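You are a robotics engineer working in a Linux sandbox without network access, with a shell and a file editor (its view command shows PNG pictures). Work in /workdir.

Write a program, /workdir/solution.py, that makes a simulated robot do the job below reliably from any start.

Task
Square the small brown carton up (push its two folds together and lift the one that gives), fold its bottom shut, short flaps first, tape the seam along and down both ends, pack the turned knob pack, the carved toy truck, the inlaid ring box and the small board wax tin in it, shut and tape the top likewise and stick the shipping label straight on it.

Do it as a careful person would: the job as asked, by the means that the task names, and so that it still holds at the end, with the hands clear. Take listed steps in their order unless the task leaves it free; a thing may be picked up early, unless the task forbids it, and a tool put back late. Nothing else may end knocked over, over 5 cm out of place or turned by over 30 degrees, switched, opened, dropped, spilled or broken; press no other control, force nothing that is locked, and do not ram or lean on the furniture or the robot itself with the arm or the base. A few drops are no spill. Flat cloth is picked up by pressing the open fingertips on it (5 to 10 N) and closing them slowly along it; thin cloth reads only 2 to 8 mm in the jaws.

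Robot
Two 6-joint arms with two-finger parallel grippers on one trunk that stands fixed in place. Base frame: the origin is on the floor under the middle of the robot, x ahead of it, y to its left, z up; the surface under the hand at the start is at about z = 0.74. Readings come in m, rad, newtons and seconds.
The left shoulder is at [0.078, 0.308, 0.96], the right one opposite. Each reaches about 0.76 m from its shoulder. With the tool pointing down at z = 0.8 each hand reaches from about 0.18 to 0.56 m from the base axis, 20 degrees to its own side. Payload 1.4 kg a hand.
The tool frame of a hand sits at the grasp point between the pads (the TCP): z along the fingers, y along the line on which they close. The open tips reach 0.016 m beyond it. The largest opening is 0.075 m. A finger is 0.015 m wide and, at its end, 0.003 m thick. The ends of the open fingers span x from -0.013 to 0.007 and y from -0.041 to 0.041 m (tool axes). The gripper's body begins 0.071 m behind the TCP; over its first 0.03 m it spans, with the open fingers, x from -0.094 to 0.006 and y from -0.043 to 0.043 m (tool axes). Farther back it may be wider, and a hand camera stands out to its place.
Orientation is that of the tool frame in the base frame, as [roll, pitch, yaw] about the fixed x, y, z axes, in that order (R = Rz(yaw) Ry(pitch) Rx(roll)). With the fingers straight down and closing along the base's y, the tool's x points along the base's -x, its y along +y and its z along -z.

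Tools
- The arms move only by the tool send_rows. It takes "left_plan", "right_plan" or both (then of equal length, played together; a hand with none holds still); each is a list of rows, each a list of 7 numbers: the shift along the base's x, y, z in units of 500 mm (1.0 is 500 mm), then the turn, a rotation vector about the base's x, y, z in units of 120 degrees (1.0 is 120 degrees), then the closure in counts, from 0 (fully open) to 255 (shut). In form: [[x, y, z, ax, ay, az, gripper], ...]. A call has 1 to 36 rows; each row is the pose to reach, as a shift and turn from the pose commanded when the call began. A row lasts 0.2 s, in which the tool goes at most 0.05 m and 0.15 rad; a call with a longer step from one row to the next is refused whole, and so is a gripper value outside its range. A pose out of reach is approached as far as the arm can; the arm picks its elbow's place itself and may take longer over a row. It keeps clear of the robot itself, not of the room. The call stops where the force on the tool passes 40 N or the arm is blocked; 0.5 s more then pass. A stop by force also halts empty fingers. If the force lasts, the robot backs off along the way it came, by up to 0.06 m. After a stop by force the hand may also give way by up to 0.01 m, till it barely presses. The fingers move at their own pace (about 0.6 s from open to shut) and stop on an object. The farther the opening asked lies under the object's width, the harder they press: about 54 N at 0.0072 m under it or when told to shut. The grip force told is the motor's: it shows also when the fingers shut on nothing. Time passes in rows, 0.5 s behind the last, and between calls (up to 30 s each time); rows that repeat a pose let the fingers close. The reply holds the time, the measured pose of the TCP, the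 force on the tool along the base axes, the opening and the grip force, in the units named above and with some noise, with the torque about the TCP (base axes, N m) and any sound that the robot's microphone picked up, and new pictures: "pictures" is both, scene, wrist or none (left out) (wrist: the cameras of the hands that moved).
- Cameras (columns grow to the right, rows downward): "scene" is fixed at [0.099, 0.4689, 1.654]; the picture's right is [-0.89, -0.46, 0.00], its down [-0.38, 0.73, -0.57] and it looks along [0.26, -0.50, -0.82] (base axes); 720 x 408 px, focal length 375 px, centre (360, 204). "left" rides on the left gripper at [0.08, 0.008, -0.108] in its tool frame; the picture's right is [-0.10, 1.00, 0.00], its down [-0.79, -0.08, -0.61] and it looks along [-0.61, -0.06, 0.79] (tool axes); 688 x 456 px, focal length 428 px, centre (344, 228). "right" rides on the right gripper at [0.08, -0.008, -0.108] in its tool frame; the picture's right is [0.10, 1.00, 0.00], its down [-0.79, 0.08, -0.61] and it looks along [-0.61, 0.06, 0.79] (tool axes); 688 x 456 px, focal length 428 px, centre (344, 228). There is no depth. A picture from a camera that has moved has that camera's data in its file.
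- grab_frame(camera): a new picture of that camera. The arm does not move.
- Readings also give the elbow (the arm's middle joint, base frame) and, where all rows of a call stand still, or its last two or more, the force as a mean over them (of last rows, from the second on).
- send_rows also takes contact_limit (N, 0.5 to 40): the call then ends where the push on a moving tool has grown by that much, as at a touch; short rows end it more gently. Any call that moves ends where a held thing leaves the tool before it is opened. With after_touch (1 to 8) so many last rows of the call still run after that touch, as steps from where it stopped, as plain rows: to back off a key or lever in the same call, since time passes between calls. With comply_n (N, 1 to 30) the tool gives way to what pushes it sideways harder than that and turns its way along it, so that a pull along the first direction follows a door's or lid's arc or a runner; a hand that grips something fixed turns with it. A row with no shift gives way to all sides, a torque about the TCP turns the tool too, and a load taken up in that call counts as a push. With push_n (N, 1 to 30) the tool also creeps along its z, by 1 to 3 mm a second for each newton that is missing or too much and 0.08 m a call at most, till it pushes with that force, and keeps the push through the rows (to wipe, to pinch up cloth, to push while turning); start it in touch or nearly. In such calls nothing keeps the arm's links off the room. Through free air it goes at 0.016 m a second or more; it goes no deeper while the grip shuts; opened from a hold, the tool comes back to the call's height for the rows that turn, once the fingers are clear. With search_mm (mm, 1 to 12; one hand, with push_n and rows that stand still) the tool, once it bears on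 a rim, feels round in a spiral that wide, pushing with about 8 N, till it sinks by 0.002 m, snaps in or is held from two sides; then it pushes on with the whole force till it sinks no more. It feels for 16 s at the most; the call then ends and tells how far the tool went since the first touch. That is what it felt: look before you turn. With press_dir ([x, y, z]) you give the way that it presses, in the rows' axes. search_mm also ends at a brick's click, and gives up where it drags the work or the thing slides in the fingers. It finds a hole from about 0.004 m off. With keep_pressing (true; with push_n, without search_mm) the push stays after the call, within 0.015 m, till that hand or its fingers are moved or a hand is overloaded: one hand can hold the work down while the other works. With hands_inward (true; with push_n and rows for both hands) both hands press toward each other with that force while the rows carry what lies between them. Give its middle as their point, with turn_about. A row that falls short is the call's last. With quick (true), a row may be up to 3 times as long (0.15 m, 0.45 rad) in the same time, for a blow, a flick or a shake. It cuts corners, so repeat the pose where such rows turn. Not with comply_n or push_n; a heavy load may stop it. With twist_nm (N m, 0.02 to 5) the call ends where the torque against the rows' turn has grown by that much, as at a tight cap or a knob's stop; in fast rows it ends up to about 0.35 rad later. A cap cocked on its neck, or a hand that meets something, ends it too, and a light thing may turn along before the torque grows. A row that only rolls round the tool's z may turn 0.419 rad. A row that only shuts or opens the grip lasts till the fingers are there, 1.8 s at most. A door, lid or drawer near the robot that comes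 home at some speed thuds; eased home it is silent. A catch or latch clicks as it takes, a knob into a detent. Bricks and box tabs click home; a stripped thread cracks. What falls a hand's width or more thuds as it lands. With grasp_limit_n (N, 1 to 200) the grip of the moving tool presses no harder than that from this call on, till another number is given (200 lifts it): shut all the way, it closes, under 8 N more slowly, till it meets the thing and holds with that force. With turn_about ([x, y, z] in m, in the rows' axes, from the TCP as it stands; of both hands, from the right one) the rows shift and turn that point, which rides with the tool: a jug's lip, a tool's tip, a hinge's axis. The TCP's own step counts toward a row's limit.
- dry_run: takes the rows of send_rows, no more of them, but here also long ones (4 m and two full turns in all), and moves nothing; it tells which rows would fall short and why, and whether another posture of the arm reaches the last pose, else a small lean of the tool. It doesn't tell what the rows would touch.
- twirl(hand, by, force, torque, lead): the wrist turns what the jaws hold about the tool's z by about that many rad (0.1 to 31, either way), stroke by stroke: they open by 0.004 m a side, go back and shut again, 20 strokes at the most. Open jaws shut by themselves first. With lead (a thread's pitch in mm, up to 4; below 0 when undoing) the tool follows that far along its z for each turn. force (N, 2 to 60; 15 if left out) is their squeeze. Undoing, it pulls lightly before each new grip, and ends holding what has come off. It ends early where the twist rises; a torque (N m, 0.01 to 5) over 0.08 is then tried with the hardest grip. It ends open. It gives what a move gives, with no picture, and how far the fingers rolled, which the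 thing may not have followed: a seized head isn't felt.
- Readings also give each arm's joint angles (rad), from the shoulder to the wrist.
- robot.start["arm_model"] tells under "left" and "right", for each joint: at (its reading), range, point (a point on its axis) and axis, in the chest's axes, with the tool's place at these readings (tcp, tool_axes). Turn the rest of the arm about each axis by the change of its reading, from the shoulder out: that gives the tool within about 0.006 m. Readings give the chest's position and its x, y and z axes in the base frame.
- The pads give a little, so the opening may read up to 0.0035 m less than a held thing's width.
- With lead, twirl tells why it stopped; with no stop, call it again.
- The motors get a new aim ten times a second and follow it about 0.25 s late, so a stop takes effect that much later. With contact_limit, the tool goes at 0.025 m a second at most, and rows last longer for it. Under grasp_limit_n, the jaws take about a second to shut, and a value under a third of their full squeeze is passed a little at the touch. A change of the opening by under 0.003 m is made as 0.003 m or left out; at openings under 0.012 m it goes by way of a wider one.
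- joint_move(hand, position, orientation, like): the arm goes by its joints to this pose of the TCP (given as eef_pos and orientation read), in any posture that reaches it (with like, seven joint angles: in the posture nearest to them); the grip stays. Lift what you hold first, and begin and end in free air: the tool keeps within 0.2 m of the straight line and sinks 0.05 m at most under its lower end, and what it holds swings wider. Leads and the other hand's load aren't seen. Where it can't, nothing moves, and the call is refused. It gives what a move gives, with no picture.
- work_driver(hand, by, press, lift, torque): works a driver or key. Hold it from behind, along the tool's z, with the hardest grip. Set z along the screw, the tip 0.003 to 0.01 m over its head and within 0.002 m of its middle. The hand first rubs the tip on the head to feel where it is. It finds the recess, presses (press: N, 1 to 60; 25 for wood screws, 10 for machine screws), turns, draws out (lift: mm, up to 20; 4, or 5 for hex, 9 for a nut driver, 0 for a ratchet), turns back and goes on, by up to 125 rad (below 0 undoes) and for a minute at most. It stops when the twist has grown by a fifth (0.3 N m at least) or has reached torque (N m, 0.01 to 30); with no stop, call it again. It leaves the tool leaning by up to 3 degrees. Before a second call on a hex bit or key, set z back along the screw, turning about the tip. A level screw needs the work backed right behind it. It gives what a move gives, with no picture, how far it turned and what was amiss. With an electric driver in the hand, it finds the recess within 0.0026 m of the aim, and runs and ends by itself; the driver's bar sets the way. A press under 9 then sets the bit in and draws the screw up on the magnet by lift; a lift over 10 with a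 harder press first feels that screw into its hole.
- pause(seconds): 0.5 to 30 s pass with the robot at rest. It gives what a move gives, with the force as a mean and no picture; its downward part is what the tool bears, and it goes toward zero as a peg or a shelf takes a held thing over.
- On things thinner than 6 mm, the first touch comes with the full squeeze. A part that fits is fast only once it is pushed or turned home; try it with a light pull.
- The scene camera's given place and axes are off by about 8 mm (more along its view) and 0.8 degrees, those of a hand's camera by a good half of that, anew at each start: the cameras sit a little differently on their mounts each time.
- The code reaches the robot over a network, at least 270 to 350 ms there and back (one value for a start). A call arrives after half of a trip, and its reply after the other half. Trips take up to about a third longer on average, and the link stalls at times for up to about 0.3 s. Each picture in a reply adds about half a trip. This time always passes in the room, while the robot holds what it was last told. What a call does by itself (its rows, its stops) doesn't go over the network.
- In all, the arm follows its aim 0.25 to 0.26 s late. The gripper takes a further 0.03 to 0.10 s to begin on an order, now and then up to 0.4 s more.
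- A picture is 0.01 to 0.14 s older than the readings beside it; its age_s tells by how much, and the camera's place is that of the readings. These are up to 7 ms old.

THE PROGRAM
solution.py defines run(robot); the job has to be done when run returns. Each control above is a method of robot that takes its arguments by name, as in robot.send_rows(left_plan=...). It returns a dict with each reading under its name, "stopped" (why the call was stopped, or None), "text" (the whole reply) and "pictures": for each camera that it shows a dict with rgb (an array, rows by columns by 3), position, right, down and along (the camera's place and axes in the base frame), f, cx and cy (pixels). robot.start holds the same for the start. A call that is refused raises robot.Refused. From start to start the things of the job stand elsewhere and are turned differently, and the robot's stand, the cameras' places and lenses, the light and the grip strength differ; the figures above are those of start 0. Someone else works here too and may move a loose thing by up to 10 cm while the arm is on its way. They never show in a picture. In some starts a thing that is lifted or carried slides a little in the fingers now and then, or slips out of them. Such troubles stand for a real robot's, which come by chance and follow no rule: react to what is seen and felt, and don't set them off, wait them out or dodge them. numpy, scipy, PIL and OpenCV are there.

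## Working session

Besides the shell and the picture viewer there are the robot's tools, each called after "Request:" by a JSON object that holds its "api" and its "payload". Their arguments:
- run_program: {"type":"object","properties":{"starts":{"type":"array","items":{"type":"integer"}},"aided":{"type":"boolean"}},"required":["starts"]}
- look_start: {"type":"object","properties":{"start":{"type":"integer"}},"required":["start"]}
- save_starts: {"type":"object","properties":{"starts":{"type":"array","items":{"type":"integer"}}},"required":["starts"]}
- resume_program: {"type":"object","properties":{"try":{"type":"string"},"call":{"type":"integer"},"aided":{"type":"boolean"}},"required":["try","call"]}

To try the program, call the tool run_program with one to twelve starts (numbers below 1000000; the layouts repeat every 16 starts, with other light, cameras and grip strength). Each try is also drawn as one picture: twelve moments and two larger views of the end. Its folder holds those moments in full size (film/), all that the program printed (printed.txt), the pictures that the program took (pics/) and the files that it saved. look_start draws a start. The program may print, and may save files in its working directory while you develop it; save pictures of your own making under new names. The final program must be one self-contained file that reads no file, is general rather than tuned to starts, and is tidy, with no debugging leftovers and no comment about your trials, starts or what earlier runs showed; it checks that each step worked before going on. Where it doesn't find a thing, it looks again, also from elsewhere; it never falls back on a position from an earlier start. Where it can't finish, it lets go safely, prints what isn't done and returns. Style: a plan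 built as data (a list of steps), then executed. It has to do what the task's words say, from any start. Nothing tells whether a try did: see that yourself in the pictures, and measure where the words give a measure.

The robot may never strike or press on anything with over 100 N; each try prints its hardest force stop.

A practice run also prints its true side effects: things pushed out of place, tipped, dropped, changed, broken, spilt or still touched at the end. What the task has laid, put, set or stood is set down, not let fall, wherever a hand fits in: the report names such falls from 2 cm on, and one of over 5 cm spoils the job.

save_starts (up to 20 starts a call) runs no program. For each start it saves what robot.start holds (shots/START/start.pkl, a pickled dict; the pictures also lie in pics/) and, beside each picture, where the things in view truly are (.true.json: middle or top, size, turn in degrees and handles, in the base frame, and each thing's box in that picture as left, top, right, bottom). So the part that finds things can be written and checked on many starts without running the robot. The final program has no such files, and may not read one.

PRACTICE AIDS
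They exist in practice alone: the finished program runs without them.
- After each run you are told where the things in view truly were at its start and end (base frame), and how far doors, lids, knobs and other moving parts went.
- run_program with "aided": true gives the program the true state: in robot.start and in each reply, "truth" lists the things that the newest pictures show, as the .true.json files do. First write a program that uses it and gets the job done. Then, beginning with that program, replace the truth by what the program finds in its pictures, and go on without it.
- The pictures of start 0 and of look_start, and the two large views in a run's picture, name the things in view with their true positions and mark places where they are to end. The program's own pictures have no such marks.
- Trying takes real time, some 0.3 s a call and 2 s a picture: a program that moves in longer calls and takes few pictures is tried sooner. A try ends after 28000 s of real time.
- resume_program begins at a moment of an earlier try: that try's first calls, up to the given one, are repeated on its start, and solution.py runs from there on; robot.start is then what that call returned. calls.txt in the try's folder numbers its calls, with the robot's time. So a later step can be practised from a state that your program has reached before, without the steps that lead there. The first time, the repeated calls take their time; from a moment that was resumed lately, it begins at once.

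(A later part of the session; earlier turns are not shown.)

```bash
cd /workdir && cat fin/c_things.py fin/d_see.py
```

```text
# ---------------------------------------------------------------- the things

BOARD, FLAP = 3.5, 75.5                 # the card's thickness and a flap's length, mm
LENGTH, WIDTH, HEIGHT = 220, 150, 101   # the carton inside, mm
GOODS = {'knob pack': (80, 48, 36), 'toy truck': (92, 44, 38), 'ring box': (52, 52, 38), 'wax tin': (56, 56, 30)}
LABEL, LABEL_HEIGHT, LEAFLET_LEAN = (76, 114, 0.2), 75, 35
ROLL, ROLLER = V(40, 8, 29), V(151, -52, 29)    # the tape roll's and the roller's middles in the gun's frame
GUN_GRIP = Frame((-0.055, -0.018, 0.025), tool(180, -12))       # the tool's place on the gun while it tapes


def panels(frame, skew, upper, lower):
    """The carton's twelve panels as boxes, about the middle of its walls: x along the seam, z along the tube.

    Walls and flaps go round from the long wall at -y; a flap is 0 degrees open and 90 shut.
    """
    slant = V(cos(skew), sin(skew), 0) * WIDTH / 2; long = V(LENGTH / 2, 0, 0)
    folds = [-long - slant, long - slant, long + slant, -long + slant]; boxes = []
    for k in range(4):
        a, b = folds[k], folds[(k + 1) % 4]
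        width = norm(b - a); u = (b - a) / width; inward = V(-u[1], u[0], 0)
        half = HEIGHT / 2 - BOARD * (k % 2)
        boxes.append(frame.box((a + b - inward * BOARD) / 2, (width, BOARD, 2 * half), np.c_[u, inward, UP]))
        for end, angle in ((1, upper[k]), (-1, lower[k])):
            out, under = UP * end * cos(angle) + inward * sin(angle), inward * cos(angle) - UP * end * sin(angle)
            boxes.append(frame.box((a + b + out * FLAP - under * BOARD) / 2 + UP * end * half,
                                   (width - 2 * BOARD, BOARD, FLAP), np.c_[u, under, out]))
    return boxes


def backed(panel, mm):
    """A panel's box made thicker by mm on its inner face, or on its outer face where mm is negative."""
    middle, axes, half = panel
    return middle + axes[:, 1] * mm / 2000, axes, half + V(0, abs(mm) / 2000, 0)


class Carton:
    """The carton's state. Its frame lies on the table: under the lower long wall's middle while the carton
    lies (the upper end then points along -y), and under the carton's middle while it stands."""

    def __init__(self, spot, lying=True, skew=2, upper=(0, 0, 0, 0), lower=(0, 0, 0, 0)):
        self.spot, self.lying, self.skew, self.upper, self.lower = V(*spot), lying, skew, V(*upper), V(*lower)

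    def but(self, **changes): return Carton(**{**vars(self), **changes})

    @property
    def frame(self): return on_table(*self.spot)

    @property
    def rim(self):
        """The height of the long flaps' upper hinges while it stands, mm."""
        return HEIGHT + (BOARD if self.lower.min() > 45 else FLAP)

    @property
    def middle(self):
        at = self.frame
        if self.lying: return Frame(at(WIDTH / 2 * cos(self.skew), 0, BOARD + WIDTH / 2 * sin(self.skew)), at.R @ Rx(90))
        return Frame(at(0, 0, self.rim - HEIGHT / 2), at.R)

    def boxes(self): return panels(self.middle, self.skew, self.upper, self.lower)
    def with_flaps(self, flaps, angle): return self.but(upper=np.where(np.isin(range(4), flaps), angle, self.upper))

    def variants(self):
        """The states in which one upper flap, or a pair, stands quite otherwise."""
        for pair, angles in (((1, 3), (5, 45, 84)), ((0, 2), (5, 50, 90))):
            for flaps, angle in itertools.product((pair, *pair), angles):
                if abs(self.upper[np.ravel(flaps)] - angle).min() > 25: yield self.with_flaps(flaps, angle)


def block(size, middle): return V(*middle) + SIGNS * size / 2
def disc(r, z, x=0, y=0): return np.array([(x + r * cos(a), y + r * sin(a), z) for a in range(0, 360, 15)])
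def gun_boxes(at): return [at.box(ROLL, (100, 100, 58)), at.box((-85, -18, 27), (140, 30, 34)), at.box((125, -35, 29), (80, 60, 58))]


GUN_SKIN = np.vstack([disc(r, z, *c[:2])[::k] for r, c, k in ((55, ROLL, 2), (12, ROLLER, 4)) for z in (0, 58)] + [block((140, 24, 34), (-85, -18, 27))])


def shape(name, spot):
    """A thing's boxes where it stands at spot (x, y and yaw)."""
    at = on_table(*spot)
    if name == 'gun': return gun_boxes(at)
    if name == 'feeder': return [at.box((0, 26, 37.5), (120, 118, 75)), at.box((0, 0, LABEL_HEIGHT), LABEL)]
    if name == 'leaflet': return [at.box((110, 0, 124), (30, 520, 330), Ry(LEAFLET_LEAN))]
    return [at.box((0, 0, GOODS[name][2] / 2), GOODS[name])]

# ---------------------------------------------------------------- seeing

HUES = {    # range of hue in degrees, and range of colour strength
    'card': (50, 74, 0.2, 0.6), 'tan': (50, 88, 0.17, 0.62), 'brown': (18, 48, 0.24, 1.2), 'red': (-14, 18, 0.4, 3),
    'green': (120, 178, 0.18, 3), 'blue': (200, 265, 0.25, 3)}


def whiteness(rgb):
    """The colour of the table in a picture: that of its bluest part."""
    pixels = rgb[::3, ::3].reshape(-1, 3).astype(float)
    bright = pixels[(pixels[:, 2] >= np.percentile(pixels[:, 2], 85)) & (pixels.max(1) < 250)]
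    white = np.median(bright if len(bright) else pixels, 0) + 2
    return white / white.max()


def grown(mask, pixels): return cv2.dilate(mask.astype('uint8'), np.ones((2 * pixels + 1,) * 2, 'uint8')) > 0


class View:
    """A picture, with the place of its camera and the arms as they were read."""

    def __init__(self, camera, picture, arms):
        self.camera, self.rgb, self.f = camera, picture['rgb'], picture['f']
        self.centre = V(picture['cx'] - 0.5, picture['cy'] - 0.5)
        u, _, vt = np.linalg.svd(np.array([picture['right'], picture['down'], picture['along']]).T)
        self.told = self.p, self.R = V(*picture['position']), u @ vt
        self.arms = {hand: (arm.q_read, arm.gap / 1000) for hand, arm in arms.items()}

    def place(self, mount, offsets):
        """Corrects the camera's place by the error of its mount and by the arms' joint offsets."""
        p, R = self.told; R = R @ rotv(mount[3:]); p = p + R @ mount[:3]
        self.offsets = offsets
        if self.camera in HANDS:
            q = self.arms[self.camera][0]
            (p0, R0), (p1, R1) = fk(self.camera, q), fk(self.camera, q + offsets[self.camera])
            p, R = p1 + R1 @ R0.T @ (p - p0), R1 @ R0.T @ R
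        self.p, self.R = p, R

    def develop(self, white):
        """Works out brightness, hue and colour strength against the table's colour, and what the robot hides."""
        rgb = (cv2.GaussianBlur(self.rgb.astype('float32'), (0, 0), 0.7) + 2) / white.astype('float32')
        self.hidden = self.robot_mask()
        rgb /= np.percentile(rgb.max(2)[~self.hidden], 88)
        red, green, blue = np.moveaxis(rgb + 0.01, 2, 0)
        a, b = np.log(red / green), np.log(green / blue)
        self.light, self.strength, self.hue = rgb.max(2), np.hypot(a, b), (np.degrees(np.arctan2(b, a)) + 60) % 360 - 60
        self.brown = np.clip((red - blue) / (red + green + blue + 0.05) / 0.16, 0, 1)

    def px(self, X):
        v = (np.asarray(X) - self.p) @ self.R
        return v[..., :2] / np.maximum(v[..., 2:], 0.01) * self.f + self.centre

    def ray(self, uv):
        uv = (np.asarray(uv, float) - self.centre) / self.f
        return np.concatenate([uv, np.ones_like(uv[..., :1])], -1) @ self.R.T

    def on_level(self, uv, z):
        d = self.ray(uv)
        return self.p + d * ((z - self.p[2]) / np.minimum(d[..., 2:], -0.01))

    def cover(self, *clouds):
        """The pixels within the outlines of clouds of points."""
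        mask = np.zeros(self.rgb.shape[:2], 'uint8')
        for X in clouds:
            X = X[(X - self.p) @ self.R[:, 2] > 0.02]
            if len(X) > 2: cv2.fillConvexPoly(mask, cv2.convexHull(np.clip(self.px(X), -2e4, 2e4).astype('int32')), 1)
        return mask > 0

    def robot_mask(self):
        clouds, own = [skin([SHELF], 0.05), skin([(V(-0.06, 0, 1.3), LEVEL, V(0.04, 0.04, 0.45))], 0.05)], []
        for hand, (q, gap) in self.arms.items():
            p, R, P, _ = chain(hand, q + self.offsets[hand])
            fingers = [p + finger_points(gap, side) @ R.T for side in (-1, 1)]
            if hand == self.camera:
                own = fingers
                continue
            motor = links(hand, q + self.offsets[hand])[0][-1]
            limbs = [(P[0] - UP * 0.11, P[1], 0.05), (P[1], P[2], 0.045), (P[2], P[3], 0.05), (P[3], P[4], 0.045), (P[4], motor, 0.04)]
            clouds += [np.vstack([c + BALL * r for c in np.linspace(a, b, 4)]) for a, b, r in limbs]
            clouds += [p + part @ R.T for part in (PALM[:84], PALM[84:88], PALM[88:])] + fingers
        mask = grown(self.cover(*clouds), 4) | grown(self.cover(*own), 12)
        mask[380:] |= bool(own)
        return mask

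    def colour(self, name):
        low, high, weak, strong = HUES[name]
        return (self.hue > low) & (self.hue < high) & (self.strength > weak) & (self.strength < strong) & (self.light > 0.06)

    def sample(self, field, uv, outside=np.nan):
        uv = uv.astype('float32')
        return cv2.remap(field.astype('float32'), uv[..., 0], uv[..., 1], cv2.INTER_LINEAR, borderValue=outside)

    def card(self):
        """How brown each pixel is; unknown where the robot or a coloured thing is seen."""
        other = (self.strength > 0.25) & (self.light > 0.15) & ((self.hue < 40) | (self.hue > 110) | (self.strength > 0.75))
        return np.where(self.hidden | other, np.nan, self.brown).astype('float32')


def ray_hits(origin, rays, boxes):
    """Whether each ray meets one of the boxes."""
    hit = np.zeros(len(rays), bool)
    for c, A, h in boxes:
        start, d = (origin - c) @ A, rays @ A + 1e-12
        a, b = (-h - start) / d, (h - start) / d
        enter = np.minimum(a, b).max(1)
        hit |= (enter < np.maximum(a, b).min(1)) & (enter > 0)
    return hit


def on_edges(C, marks):
    """The points that marks (box, corner, corner, share of the way) stand for among the corners C."""
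    box, i, j = marks[:, :3].astype(int).T
    return C[box, i] * (1 - marks[:, 3:]) + C[box, j] * marks[:, 3:]


def outline(view, boxes, gap=0.008):
    """Marks on the boxes' common outline in a view, and the outward normals there."""
    C = corners(boxes)
    marks = np.array([(b, i, j, (k + 0.5) / n) for b in range(len(C)) for i, j in EDGES
                      for n in [int(norm(C[b, i] - C[b, j]) / gap)] for k in range(n)])
    X = on_edges(C, marks); uv = view.px(X)
    d = view.px(on_edges(C, marks + V(0, 0, 0, 0.01))) - uv
    n = d[:, ::-1] * V(1, -1) / (norm(d, axis=1)[:, None] + 1e-9)
    a, b, far_a, far_b = (ray_hits(view.p, view.ray(uv + n * k), boxes) for k in (0.15, -0.15, 4, -4))
    good = (a != b) & (far_a == a) & (far_b == b) & ((X - view.p) @ view.R[:, 2] > 0.03)
    n[a] *= -1
    return marks[good], n[good]


def seek(view, field, uv, n, reach, width=3):
    """How far along n the field steps down from 1 to 0, whether it does, and whether it is known there."""
    k = np.arange(-reach - width, reach + width + 1); m = 2 * reach + 1
    profile = view.sample(field, uv[:, None] + n[:, None] * k[:, None])
    drop = sum(profile[:, width - j:width - j + m] - profile[:, width + j:width + j + m] for j in range(1, width + 1)) / width
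    known = np.isfinite(drop[:, reach]); drop = np.nan_to_num(drop, nan=-1)
    i = np.argmax(drop - 0.3 * np.abs(k[width:-width]) / reach, 1).clip(1, m - 2)
    a, b, c = (drop[np.arange(len(uv)), i + j] for j in (-1, 0, 1))
    return i - reach + np.clip(0.5 * (c - a) / np.maximum(2 * b - a - c, 1e-3), -1, 1), (b > 0.45) & (np.minimum(a, c) > 0), known


def softened(misses):
    """Misses made smaller the larger they are, so that a few wild ones do not lead a fit."""
    return np.sign(misses) * np.sqrt(np.log1p(np.square(misses)))


def fit_outline(views, build, x, spread, reaches, more=lambda x: [], field=View.card, likely=None):
    """Fits x so that the boxes build(x) lie on the outline of a field of the views, x staying within about spread
    of where it is likely.

    Gives x, and the share of the visible outline that then fits.
    """
    start, fields = x if likely is None else likely, [field(v) for v in views]
    for reach in reaches:
        boxes = build(x); C = corners(boxes); found = []; seen = fitting = 0
        for view, values in zip(views, fields):
            marks, n = outline(view, boxes)
            if not len(marks): continue
            uv = view.px(on_edges(C, marks))
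            mm = view.f / norm(view.p - C.mean((0, 1))) / 1000
            d, good, known = seek(view, values, uv, n, max(3, int(reach * mm)))
            found.append((view, marks[good], n[good], (uv + n * d[:, None])[good]))
            seen += known.sum(); fitting += (good & (abs(d) < max(2, 3 * mm))).sum()

        def misses(x):
            C = corners(build(x))
            pixels = np.concatenate([((v.px(on_edges(C, m)) - uv) * n).sum(1) for v, m, n, uv in found] + [more(x)])
            return np.r_[0.4 * softened(pixels / max(1, reach / 8)), (x - start) / spread]

        fit = least_squares(misses, x, max_nfev=6, x_scale=spread)
        x = fit.x
    build(x)
    return x, fitting / max(seen, 1)


GRID = np.stack(np.meshgrid(np.arange(0.05, 0.85, 0.004), np.arange(-0.8, 0.5, 0.004), [TABLE], indexing='ij'), -1)[:, :, 0]


def laid_on(view, field, X):
    """A field of a view at the points X; nan where those are not seen."""
    return np.where((X - view.p) @ view.R[:, 2] > 0.05, view.sample(np.where(view.hidden, np.nan, field), view.px(X)), np.nan)


def votes(views, field, X=GRID):
    """The mean of a field, less a half, over the views that see the points X."""
    laid = np.array([laid_on(v, field(v), X) for v in views])
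    return (np.nansum(laid - 0.5, 0) / np.maximum(np.isfinite(laid).sum(0), 1)).astype('float32')


def best_match(values, pattern, yaws):
    """The score and the spot at which pattern(x, y), in mm, matches values on GRID best."""
    u, v = np.meshgrid(*[np.arange(-62, 63) * 4.0] * 2, indexing='ij'); best = (-np.inf,)
    for yaw in yaws:
        kernel = pattern(np.stack([u * cos(yaw) + v * sin(yaw), v * cos(yaw) - u * sin(yaw)], -1)).astype('float32')
        score = cv2.filter2D(values, -1, kernel, borderType=cv2.BORDER_CONSTANT)
        best = max(best, (score.max(), score.argmax(), yaw))
    return best[0], V(*GRID.reshape(-1, 3)[best[1], :2], best[2])


def flat_carton(views):
    """The rough spot of the flat carton: the rectangle with the most card in it and the least about it."""
    def pattern(X): return 2 * (outside(X, V(185, 126)) < 0) - 1 * (outside(X, V(185, 126)) < 24)
    score, spot = best_match(votes(views, lambda v: v.colour('card') & (v.light > 0.4)), pattern, range(-150, 30, 3))
    return shifted(spot, -75) if score > 800 else None


def fingertips(views):
    """Where a hand camera sees its open fingers' ends: pairs of tool point and pixel."""
    view, found = views[0], []
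    dark = np.median([v.light for v in views], 0); p, R = fk(view.camera, view.arms[view.camera][0] + view.offsets[view.camera])
    for side in (-1, 1):
        end = V(0.007, side * 0.0393, 0.016); x, y = view.px(p + R @ end).astype(int) - 45
        window = dark[y:y + 100, x:x + 90]
        labels = cv2.connectedComponents((window < 0.5 * np.median(window[:10]) + 0.06).astype('uint8'))[1]
        rows, columns = np.nonzero((labels == np.bincount(labels[-1], labels[-1] > 0).argmax()) & (labels > 0))
        if len(rows) and rows.min() > 0: found.append((end, V(x + columns[rows < rows.min() + 4].mean(), y + rows.min() - 0.5)))
    return found


class Eyes:
    """The three cameras: the errors of their mounts, and the table's colour in each."""

    def __init__(self, bot):
        self.bot, self.white = bot, {}
        self.mounts = {camera: np.zeros(6) for camera in (*HANDS, 'scene')}

    def place(self, view):
        view.place(self.mounts[view.camera], {hand: arm.offset for hand, arm in self.bot.arms.items()})

    def refresh(self, view):
        self.place(view); view.develop(self.white.get(view.camera, whiteness(view.rgb)))
        return view

    def look(self, camera):
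        return self.refresh(View(camera, self.bot.call('grab_frame', camera=camera)['pictures'][camera], self.bot.arms))

    def calibrate(self, views, spot, reaches, landmarks=()):
        """Finds joint offsets and camera mounts from views of the flat carton and of landmarks (spot and patches).

        Gives the carton, and the share of its outline that fits.
        """
        for camera in self.mounts:
            self.white[camera] = np.median([whiteness(v.rgb) for v in views if v.camera == camera], 0)
        for view in views: self.refresh(view)
        own = {hand: [v for v in views if v.camera == hand] for hand in HANDS}
        tips = [(own[hand][0], *pair) for hand in HANDS for pair in fingertips(own[hand])]

        def build(x):
            for k, camera in enumerate(self.mounts): self.mounts[camera] = x[3 + 6 * k:9 + 6 * k]
            self.bot.left.offset, self.bot.right.offset = x[21:27], x[27:33]
            for view in views: self.place(view)
            return Carton(x[:3]).boxes()

        def more(x):
            poses = [fk(v.camera, v.arms[v.camera][0] + v.offsets[v.camera]) for v, _, _ in tips]
            misses = [np.repeat(v.px(p + R @ end) - uv, 8) / 2 for (v, end, uv), (p, R) in zip(tips, poses)]
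            misses += [p.misses(at) / p.mm for at, (_, seen) in zip(x[33:].reshape(-1, 3), landmarks) for p in seen]
            return np.concatenate([[], *misses])

        mount, loose = V(3, 3, 5, 7, 7, 7) / 1000, V(0.03, 0.03, 4)
        spread = np.r_[loose, mount, mount, mount * 2.5, [0.02, 0.02, 0.02, 0.04, 0.04, 0.04] * 2, np.tile(loose, len(landmarks))]
        spots = np.ravel([at for at, _ in landmarks])
        x = np.r_[spot, *self.mounts.values(), self.bot.left.offset, self.bot.right.offset, spots]
        x, share = fit_outline(views, build, x, spread, reaches, more, likely=np.r_[spot, np.zeros(30), spots])
        for view in views: self.refresh(view)
        for arm in self.bot.arms.values(): arm.q = arm.q_read + arm.offset
        return Carton(x[:3]), share
```

```bash
cd /workdir && cat fin/e_find.py fin/g_job.py
```

```text
# ---------------------------------------------------------------- finding the things

LOOKS = {   # a thing's parts: their colour, and points on their skin in its frame
    'knob pack': [('blue', block(GOODS['knob pack'], (0, 0, 18)))],
    'ring box': [('brown', block(GOODS['ring box'], (0, 0, 19)))],
    'toy truck': [('tan', np.vstack([block((92, 28, 16), (0, 0, 15)), block((26, 28, 2), (0, 0, 37))]))],
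    'wax tin': [('green', np.vstack([disc(23, 30), disc(26, 19), disc(26, 1)]))],
    'gun': [('red', disc(36, 54, *ROLL[:2])), ('red', block((124, 17, 35), ZERO) @ Rz(-4) + V(-84, -18, 28))]}
SYMMETRY = {'knob pack': 180, 'ring box': 90, 'toy truck': 180, 'wax tin': 1, 'gun': 360}
TIN_RIM = 0.013         # the grey rim that parts the tin's green top from its green side
COMPASS = np.array([(cos(a), sin(a)) for a in range(0, 360, 20)])


class Patch:
    """A patch of one colour in a view: how far it reaches in each direction, where its edge is not hidden."""

    def __init__(self, view, contour, blind, cloud):
        self.view, self.cloud = view, cloud
        reach = contour @ COMPASS.T; ends = contour[reach.argmax(0)]
        self.reach, self.free = reach.max(0) + 0.5, ~blind[ends[:, 1], ends[:, 0]]
        self.at = view.on_level((contour.min(0) + contour.max(0)) / 2, TABLE + cloud[:, 2].mean() / 1000)
        self.mm = (self.at - view.p) @ view.R[:, 2] / view.f * 1000
        self.size = (self.reach[:9] + self.reach[9:]).max() * self.mm / norm(cloud[:, None] - cloud, axis=2).max()

    def misses(self, spot):
        """By how many mm the part's outline passes the patch's, were the thing at spot."""
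        at = on_table(*spot)
        return ((self.view.px(at.origin + self.cloud @ at.R.T / 1000) @ COMPASS.T).max(0) - self.reach)[self.free] * self.mm


def patches(view, colour, cloud, covered):
    """The patches of a colour that are about as large as a part."""
    blind = view.hidden | view.cover(*covered)
    join = 3 + 2 * int(TIN_RIM * view.f / (view.p[2] - TABLE) / 2) * (colour == 'green')
    mask = cv2.morphologyEx((view.colour(colour) & ~blind).astype('uint8'), cv2.MORPH_OPEN, np.ones((2, 2), 'uint8'), anchor=(0, 0))
    mask = cv2.morphologyEx(np.roll(mask, (1, 1), (0, 1)), cv2.MORPH_CLOSE, np.ones((join, join), 'uint8'))
    blind[[0, -1]] = blind[:, [0, -1]] = True; blind = grown(blind, 2)
    contours = [c[:, 0] for c in cv2.findContours(mask, cv2.RETR_EXTERNAL, cv2.CHAIN_APPROX_SIMPLE)[0] if cv2.contourArea(c) > 25]
    found = [Patch(view, c, blind, cloud) for c in contours]
    return [p for p in found if 0.45 < p.size < 1.35 and p.free.sum() > 6 and 0.13 < p.at[0] < 0.85 and -0.75 < p.at[1] < 0.5]


def locate(name, views, covering, near=None):
    """The spot of a thing in the views (or None) and its patches. The boxes covering hide what looks like it."""
    covered = [c + (SIGNS * (h + 0.004)) @ A.T for c, A, h in covering]
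    parts = [[p for v in views for p in patches(v, colour, cloud, covered)] for colour, cloud in LOOKS[name]]
    seeds = [p for p in parts[0] if near is None or norm(p.at[:2] - near[:2]) < 0.2]
    best, offset = (9, None, []), LOOKS[name][0][1].mean(0) * V(1, 1, 0) / 1000
    while seeds:
        seed = max(seeds, key=lambda s: sum(p.free.sum() for p in seeds if norm(p.at - s.at) < 0.025))
        seeds = [p for p in seeds if norm(p.at - seed.at) > 0.025]
        own = [p for p in parts[0] if norm(p.at - seed.at) < 0.04] + [p for k in parts[1:] for p in k if 0.09 < norm(p.at - seed.at) < 0.17]

        def misses(spot, scale): return softened(np.concatenate([p.misses(spot) for p in own]) / scale)

        middle = np.median([p.at for p in own if p.cloud is seed.cloud], 0)
        spot = min((V(*(middle - Rz(yaw) @ offset)[:2], yaw) for yaw in range(-180, 180, 10)), key=lambda s: norm(misses(s, 6)))
        for scale in (4, 1.5): spot = least_squares(misses, spot, args=(scale,), x_scale=V(0.001, 0.001, 1), max_nfev=12).x
        fitting = {p: (abs(p.misses(spot)) < 4 + p.mm).sum() for p in own}
        own = [p for p in own if fitting[p] > 0.6 * p.free.sum()]
        score = sum(map(fitting.get, own))
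        if score > best[0] and len({id(p.cloud) for p in own}) == len(parts): best = score, spot, own
    return best[1:]


def paper(view):
    """How white each pixel is; unknown where the robot is seen."""
    return np.where(view.hidden, np.nan, np.clip((view.light - 0.45) / 0.35, 0, 1) * np.clip(1.3 - 1.6 * view.brown, 0, 1)).astype('float32')


def fit_label(views, spot, reaches):
    return fit_outline(views, lambda x: shape('feeder', x)[1:], spot, V(0.01, 0.01, 4), reaches, field=paper)


def feeder(views):
    """The spot of the label on its feeder: a white rectangle with a dark margin on three sides."""
    def pattern(X):
        label, top = outside(X, V(*LABEL[:2]) / 2) < 0, outside(X - V(0, 38), V(60, 47)) < 0
        return (label & (X[..., 1] > -15)) * 1.0 - (top & ~label)
    score, spot = best_match(votes(views, paper, GRID + UP * LABEL_HEIGHT / 1000), pattern, range(-180, 0, 4))
    return fit_label(views, spot, (8, 5, 3))[0] if score > 90 else None


def leaflet(views, covering):
    """The spot of the leaflet's foot: that of the leaning plane on which the views agree about its drawings."""
    y, s = np.meshgrid(np.arange(-0.35, 0.45, 0.005), np.arange(0.02, 0.24, 0.005))
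    plane = np.stack([s * sin(LEAFLET_LEAN), y, s * cos(LEAFLET_LEAN)], -1)
    fields = [np.where(v.hidden | grown(v.cover(*corners(covering)), 4), np.nan, v.brown).astype('float32') for v in views]

    def agreement(x, yaw):
        X = V(x, -0.3, TABLE) + plane @ Rz(yaw).T
        laid = [np.where((X - v.p) @ v.R[:, 2] > 0.05, v.sample(f, v.px(X)), np.nan) for v, f in zip(views, fields)]
        marks = np.nan_to_num([cv2.blur(a, (3, 3)) - cv2.GaussianBlur(a, (11, 11), 4) for a in laid])
        return marks.sum(0) ** 2 - (marks ** 2).sum(0)

    x, yaw = max(itertools.product(np.arange(0.52, 0.9, 0.008), (-5, 0, 5)), key=lambda c: agreement(*c).sum())
    weight = np.sqrt(np.maximum(agreement(x, yaw).sum(0), 0))
    return shifted(V(x, -0.3, yaw), 0, 1000 * y[0][np.convolve(weight, np.hanning(91) ** 0.3, 'same').argmax()])


def table_edges(views):
    """The x of the table's near edge, and the y of its right and left edges."""
    top, x, y = votes(views, lambda v: v.light > 0.42) - 0.05, GRID[:, 0, 0], GRID[0, :, 1]
    near = x[np.cumsum(top[x < 0.42][:, (y > -0.4) & (y < 0.2)].mean(1)).argmin()]
    across = np.cumsum(top[(x > near + 0.02) & (x < near + 0.3)].mean(0))
    return near, (y[across.argmin()], y[across.argmax()])


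def fit_carton(views, carton):
    """The carton's state fitted to the views, and the share of its outline that fits."""
    def state(x): return carton.but(spot=x[:3], skew=x[3], upper=x[4:8], lower=x[8:])
    squared = carton.skew > 20
    flaps = [np.where((angles < 60) & free, 4, 0.01) for angles, free in ((carton.upper, squared), (carton.lower, squared and carton.lying))]
    spread = np.r_[0.02, 0.02, 5, 8 if squared and carton.lower.min() < 45 else 0.01, *flaps]
    x = np.r_[carton.spot, carton.skew, carton.upper, carton.lower]
    x, share = fit_outline(views, lambda x: state(x).boxes(), x, spread, (24, 14, 8, 5))
    return state(x), share


def card_measure(views):
    """A function of the carton's state: by how many square cm card outweighs other things within its outline in the views."""
    fields = [np.nan_to_num(view.card() - 0.5) for view in views]

    def shown(carton):
        C = corners(carton.boxes())
        return sum(field[v.cover(*C)].sum() * (100 * norm(v.p - carton.middle.origin) / v.f) ** 2 for v, field in zip(views, fields))
    return shown


def seen_carton(views, states):
    """The carton as the views show it, and the share of its outline that fits. It is sought about the states, the first
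    being the likeliest; then each upper flap is tried open and folded."""
    shown = card_measure(views)
    def best(fits): return max(fits, key=lambda fit: shown(fit[0]) + 8 * (fit is fits[0]))

    fit = best([fit_carton(views, state) for state in states])
    if fit[1] < 0.65: fit = best([fit] + [fit_carton(views, sought_carton(views, state)) for state in states])
    for _ in range(4 * (not fit[0].lying)):
        other = max(fit[0].variants(), key=shown)
        if shown(other) < shown(fit[0]) + 5: break
        last, fit = fit, best([fit, fit_carton(views, other)])
        if fit is last: break
    return fit


def sought_carton(views, carton):
    """The carton at the spot, up to 0.13 m from its own, where its outline best parts card from other things."""
    shifts = np.array([(x, y, 0) for x, y in itertools.product(np.arange(-0.128, 0.13, 0.008), repeat=2)])
    fields, best = [v.card() for v in views], (-np.inf,)
    for turn in range(-45, 46, 5):
        boxes, score = carton.but(spot=carton.spot + V(0, 0, turn)).boxes(), np.zeros(len(shifts))
        for view, field in zip(views, fields):
            marks, n = outline(view, boxes, 0.02)
            if not len(marks): continue
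            uv = view.px(on_edges(corners(boxes), marks) + shifts[:, None]); n = n * 0.008 * view.f / norm(view.p - carton.middle.origin)
            score += np.nansum(view.sample(field, uv - n) - view.sample(field, uv + n), 1)
        best = max(best, (score.max(), score.argmax(), turn))
    return carton.but(spot=carton.spot + V(*shifts[best[1], :2], best[2]))


def tape_contrast(views, at, across):
    """How much a place on the carton differs in colour from the card to either side of it; nan where it is not seen."""
    X = at + np.outer((-45, -8, 0, 8, 45), across) / 1000
    found = []
    for view in views:
        colours = np.array([laid_on(view, field, X[None])[0] for field in (view.strength, np.log(view.light))]).T
        found.append(norm(colours[1:4].mean(0) - colours[[0, 4]], axis=1).min())
    return np.fmax.reduce(found, initial=np.nan)
# ---------------------------------------------------------------- the job's state

REST = {'left': Way(V(0.26, 0.40, 0.99), tool(25, 10), pt=ZERO), 'right': Way(V(0.26, -0.44, 0.99), tool(-30, 10), pt=ZERO)}
CAMERA_AT = {hand: V(0.08, 0.008 * SIDE[hand], -0.108) for hand in HANDS}


def camera_axes(hand):
    """A hand camera's right, down and along in the tool frame, as columns."""
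    along, down = unit((-0.61, -0.06 * SIDE[hand], 0.79)), V(-0.79, -0.08 * SIDE[hand], -0.61)
    right = unit(np.cross(down, along))
    return np.c_[right, np.cross(along, right), along]


def watching(hand, eye, target, roll):
    """The waypoint that puts a hand's camera at eye, with target above the fingers in its picture."""
    along = unit(target - eye); down = rotv(along * rad(roll)) @ unit(np.cross(along, np.cross(V(1, 0, 0), along)))
    R = np.c_[np.cross(down, along), down, along] @ Rx(-13) @ camera_axes(hand).T
    return Way(eye, R, 75, pt=CAMERA_AT[hand])


class Job(Bot):
    """The robot, its cameras and what it knows of the table."""

    def __init__(self, robot):
        super().__init__(robot)
        self.carton, self.spots = None, {}      # spots: x, y and yaw of each thing that stands on the table
        self.layout, self.gun_home = None, None
        self.holding = {}                       # by hand: the thing in it, the grip, and the spot that it was taken from

    def boxes(self, *without):
        """What stands on the table, as boxes."""
        things = [box for name, spot in self.spots.items() if name not in without for box in shape(name, spot)]
        return things + ([] if 'carton' in without else self.carton.boxes())

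    def room(self, *without): return Room(self.boxes(*without), self.near, {hand: arm.offset for hand, arm in self.arms.items()})

    def rest(self, *hands, boxes=None):
        for hand in hands or HANDS:
            if norm(self.arms[hand].goal(ZERO).p - REST[hand].p) > 0.03:
                self.travel(hand, REST[hand], boxes or self.boxes())

    def hold(self, kind, room=None, **given):
        """The best hold of a kind for the carton as it is, sought also from the choices that the layout has made."""
        tried = []
        for start in [(), *(hold.choices for _, hold in self.layout.holds() if type(hold) is kind)]:
            tried.append(kind.suited(room or self.room('carton'), start, **{'carton': self.carton, **given}))
            if tried[-1].left_over < 1: break
        best = min(tried, key=lambda hold: hold.left_over)
        self.log_hold(best)
        return best

    def withdraw(self, ways, **options):
        """Moves the hands towards their waypoints as far as they reach with ease."""
        for hand, way in ways.items():
            arm, own_room = self.arms[hand], self.own_room(hand)
            for p in np.linspace(way.p, arm.goal(way.pt).p, 9):
                ways[hand] = way.but(p=p)
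                q, margin = ways[hand].solve(hand)
                if min(margin + 0.03, *to_limits(q - arm.offset)) > 0.04 and own_room(q) > min(0.003, own_room(arm.q) - 0.002): break
        return self.move(ways, **{'step': 18, **options})

    def freedom(self, hand, way):
        """How far an arm at a waypoint would be from the other arm."""
        arm, other = self.arms[hand], self.arms[OTHER[hand]]
        return apart(*balls(hand, way.solve(hand)[0] - arm.offset), *balls(other.hand, other.q - other.offset))

    def go(self, hand, way, boxes=None, **options):
        """Takes a hand to a waypoint, the other one making way where it has to."""
        if self.freedom(hand, way) < 0.005: self.rest(OTHER[hand])
        self.travel(hand, way, boxes or self.boxes(), **options)

    def gather(self, ways):
        """Takes both hands to their waypoints, first the one whose place is the freer."""
        for hand in sorted(ways, key=lambda hand: -self.freedom(hand, ways[hand])): self.go(hand, ways[hand])
        self.settle(*ways)

    def viewpoints(self, hand, targets, boxes, reach, sides):
        """One viewpoint on each target, in postures that differ as much as they can, in a short order.

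        sides gives for the first targets from about which way they are to be seen.
        """
        points, own_room, chosen = hand_points(0.075), self.own_room(hand), []
        for target, side in itertools.zip_longest(targets, sides):
            fine = []
            for spread in np.linspace(0.1, 0.5, 600 if side is None else 2000):
                slant = unit(V(*self.rng.normal(size=2) * 0.55, 1) if side is None else unit(side) + self.rng.normal(size=3) * spread)
                way = watching(hand, target + slant * self.rng.uniform(*reach), target, self.rng.uniform(-180, 180))
                q, margin = way.solve(hand)
                ordinary = slant[2] > 0.6 and abs(q[4] - math.pi / 2) < 0.9 and margin > 0.2 and chain(hand, q)[2][3:, 0].min() > 0.14
                if ordinary and own_room(q) > 0.02 and clearance(hand, q, points, boxes) > 0.035:
                    unlike = [norm((q - c) * V(1.5, 1.5, 1.5, 1, 1, 0.6)) for c, _ in chosen] or [-norm(q - self.arms[hand].q)]
                    fine.append((min(unlike), q, way))
                    if len(fine) == (25 if side is None else 6): break
            if fine: chosen.append(max(fine, key=lambda f: f[0])[1:])
        q = self.arms[hand].q
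        while chosen:
            q, way = chosen.pop(int(np.argmin([abs(c - q).max() for c, _ in chosen])))
            yield way

    def tour(self, hand, targets, boxes, reach=(0.27, 0.42), sides=()):
        """Takes a hand's picture of each target that it can get a view of."""
        for way in self.viewpoints(hand, targets, boxes, reach, sides):
            try: self.travel(hand, way, boxes)
            except Trouble: continue
            yield self.eyes.look(hand)

    def spot_of(self, name, views, near=None):
        """Where the views show a thing, or None. What has a colour like its own is left out of them."""
        alike = ('carton', 'leaflet', 'toy truck', 'ring box') if name in ('toy truck', 'ring box') else ()
        return locate(name, views, self.boxes(name, *{'carton', *self.spots} - {*alike}), near)[0]

    def note(self, name, spot):
        """Keeps a thing's new spot, at the one of its like turns that is nearest to the old; gives how far it moved."""
        old = self.spots[name]
        self.spots[name] = V(*spot[:2], old[2] + wrap(spot[2] - old[2], SYMMETRY[name]))
        return norm(spot[:2] - old[:2])

    def find(self, name):
        """Looks for a thing that is not where it was, ever wider about that place."""
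        self.rest()
        last, views = on_table(*self.spots[name]), [self.eyes.look('scene')]
        hand = 'left' if last.origin[1] > -0.1 else 'right'
        for spread in (30, 80, 150):
            views += self.tour(hand, [last(*self.rng.normal(size=2) * spread) for _ in range(2)], self.boxes() + UNEXPLORED[:1])
            spot = self.spot_of(name, views)
            if spot is not None: return self.note(name, spot)
            hand = OTHER[hand] if abs(last.origin[1]) < 0.25 else hand
        raise Trouble(f'the {name} is not to be seen')

    def see_carton(self, *hands, otherwise=()):
        """Looks at the carton from the scene camera and with the hands, and brings its state up to date.

        otherwise lists the states that it may be in instead. Gives the views.
        """
        views = []
        for _ in range(3):
            for hand in hands or HANDS:
                middle, sides = corners(self.carton.boxes()[::3]).mean((0, 1)), [self.carton.frame.along(0, SIDE[hand], 1.1)]
                views += self.tour(hand, [middle] * 2, self.boxes(), (0.33, 0.45), () if self.carton.lying else sides)
            views.append(self.eyes.look('scene'))
            carton, share = seen_carton(views, (self.carton, *otherwise))
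            self.log(carton, share, views)
            if share > 0.5:
                self.carton = carton
                return views
            self.rest(*hands)
        raise Trouble('the carton is not to be seen as it should be')


UNEXPLORED = [(V(0.5, 0, TABLE), LEVEL, V(0.4, 1, 0.09)), (V(0.86, -0.3, TABLE), LEVEL, V(0.3, 0.4, 0.4)),
              (V(0.4, 0.9, 1), LEVEL, V(1, 0.33, 1)), (V(0.4, -1, 1), LEVEL, V(1, 0.28, 1))]
OVERVIEW = {'left': [(0.27, 0.2), (0.5, 0.25), (0.52, 0.05)], 'right': [(0.45, -0.5), (0.64, -0.3), (0.24, -0.35)]}
CARTON_MARKS = {'left': [(-70, -70), (-70, 70), (-40, 0), (0, -60), (0, 60), (-70, 0)],
                'right': [(-50, -70), (-50, 70), (200, -70), (200, 70), (75, 0), (150, 0)]}


def survey(job):
    """Looks at the table from many postures, and calibrates arms and cameras on the flat carton."""
    first = [job.eyes.refresh(View(camera, job.robot.start['pictures'][camera], job.arms)) for camera in ('scene', 'right')]
    job.rest(boxes=UNEXPLORED)
    views = [job.eyes.look('scene')]
    spot = flat_carton(first + views)
    for hand in ('right', 'left'):
        views += job.tour(hand, [V(x, y, TABLE) for x, y in OVERVIEW[hand]], UNEXPLORED, (0.36, 0.48))
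        if spot is None: spot = flat_carton(views)
        if spot is None: raise Trouble('the flat carton is not to be seen')
        views += job.tour(hand, [on_table(*spot)(*mark) for mark in CARTON_MARKS[hand]], UNEXPLORED)
        job.rest(hand, boxes=UNEXPLORED)
    job.carton, share = job.eyes.calibrate(views, spot, (50, 45, 30, 18, 10, 6))
    job.log(job.carton, share, views)
    if share < 0.5: raise Trouble('the pictures of the flat carton do not agree')
    job.near, job.sides = table_edges(views)
    for name in ('feeder', 'leaflet', 'gun', *GOODS):
        hand = 'right' if name in ('leaflet', 'gun') else 'left'
        for _ in range(4):
            spot = feeder(views) if name == 'feeder' else leaflet(views, job.boxes()) if name == 'leaflet' else job.spot_of(name, views)
            if spot is not None: break
            views += job.tour(hand, [V(x, y, TABLE) + job.rng.normal(size=3) * V(0.06, 0.06, 0) for x, y in OVERVIEW[hand]], UNEXPLORED)
        else:
            raise Trouble(f'the {name} is not to be seen')
        job.spots[name] = spot
    job.gun_home = job.spots['gun']
```

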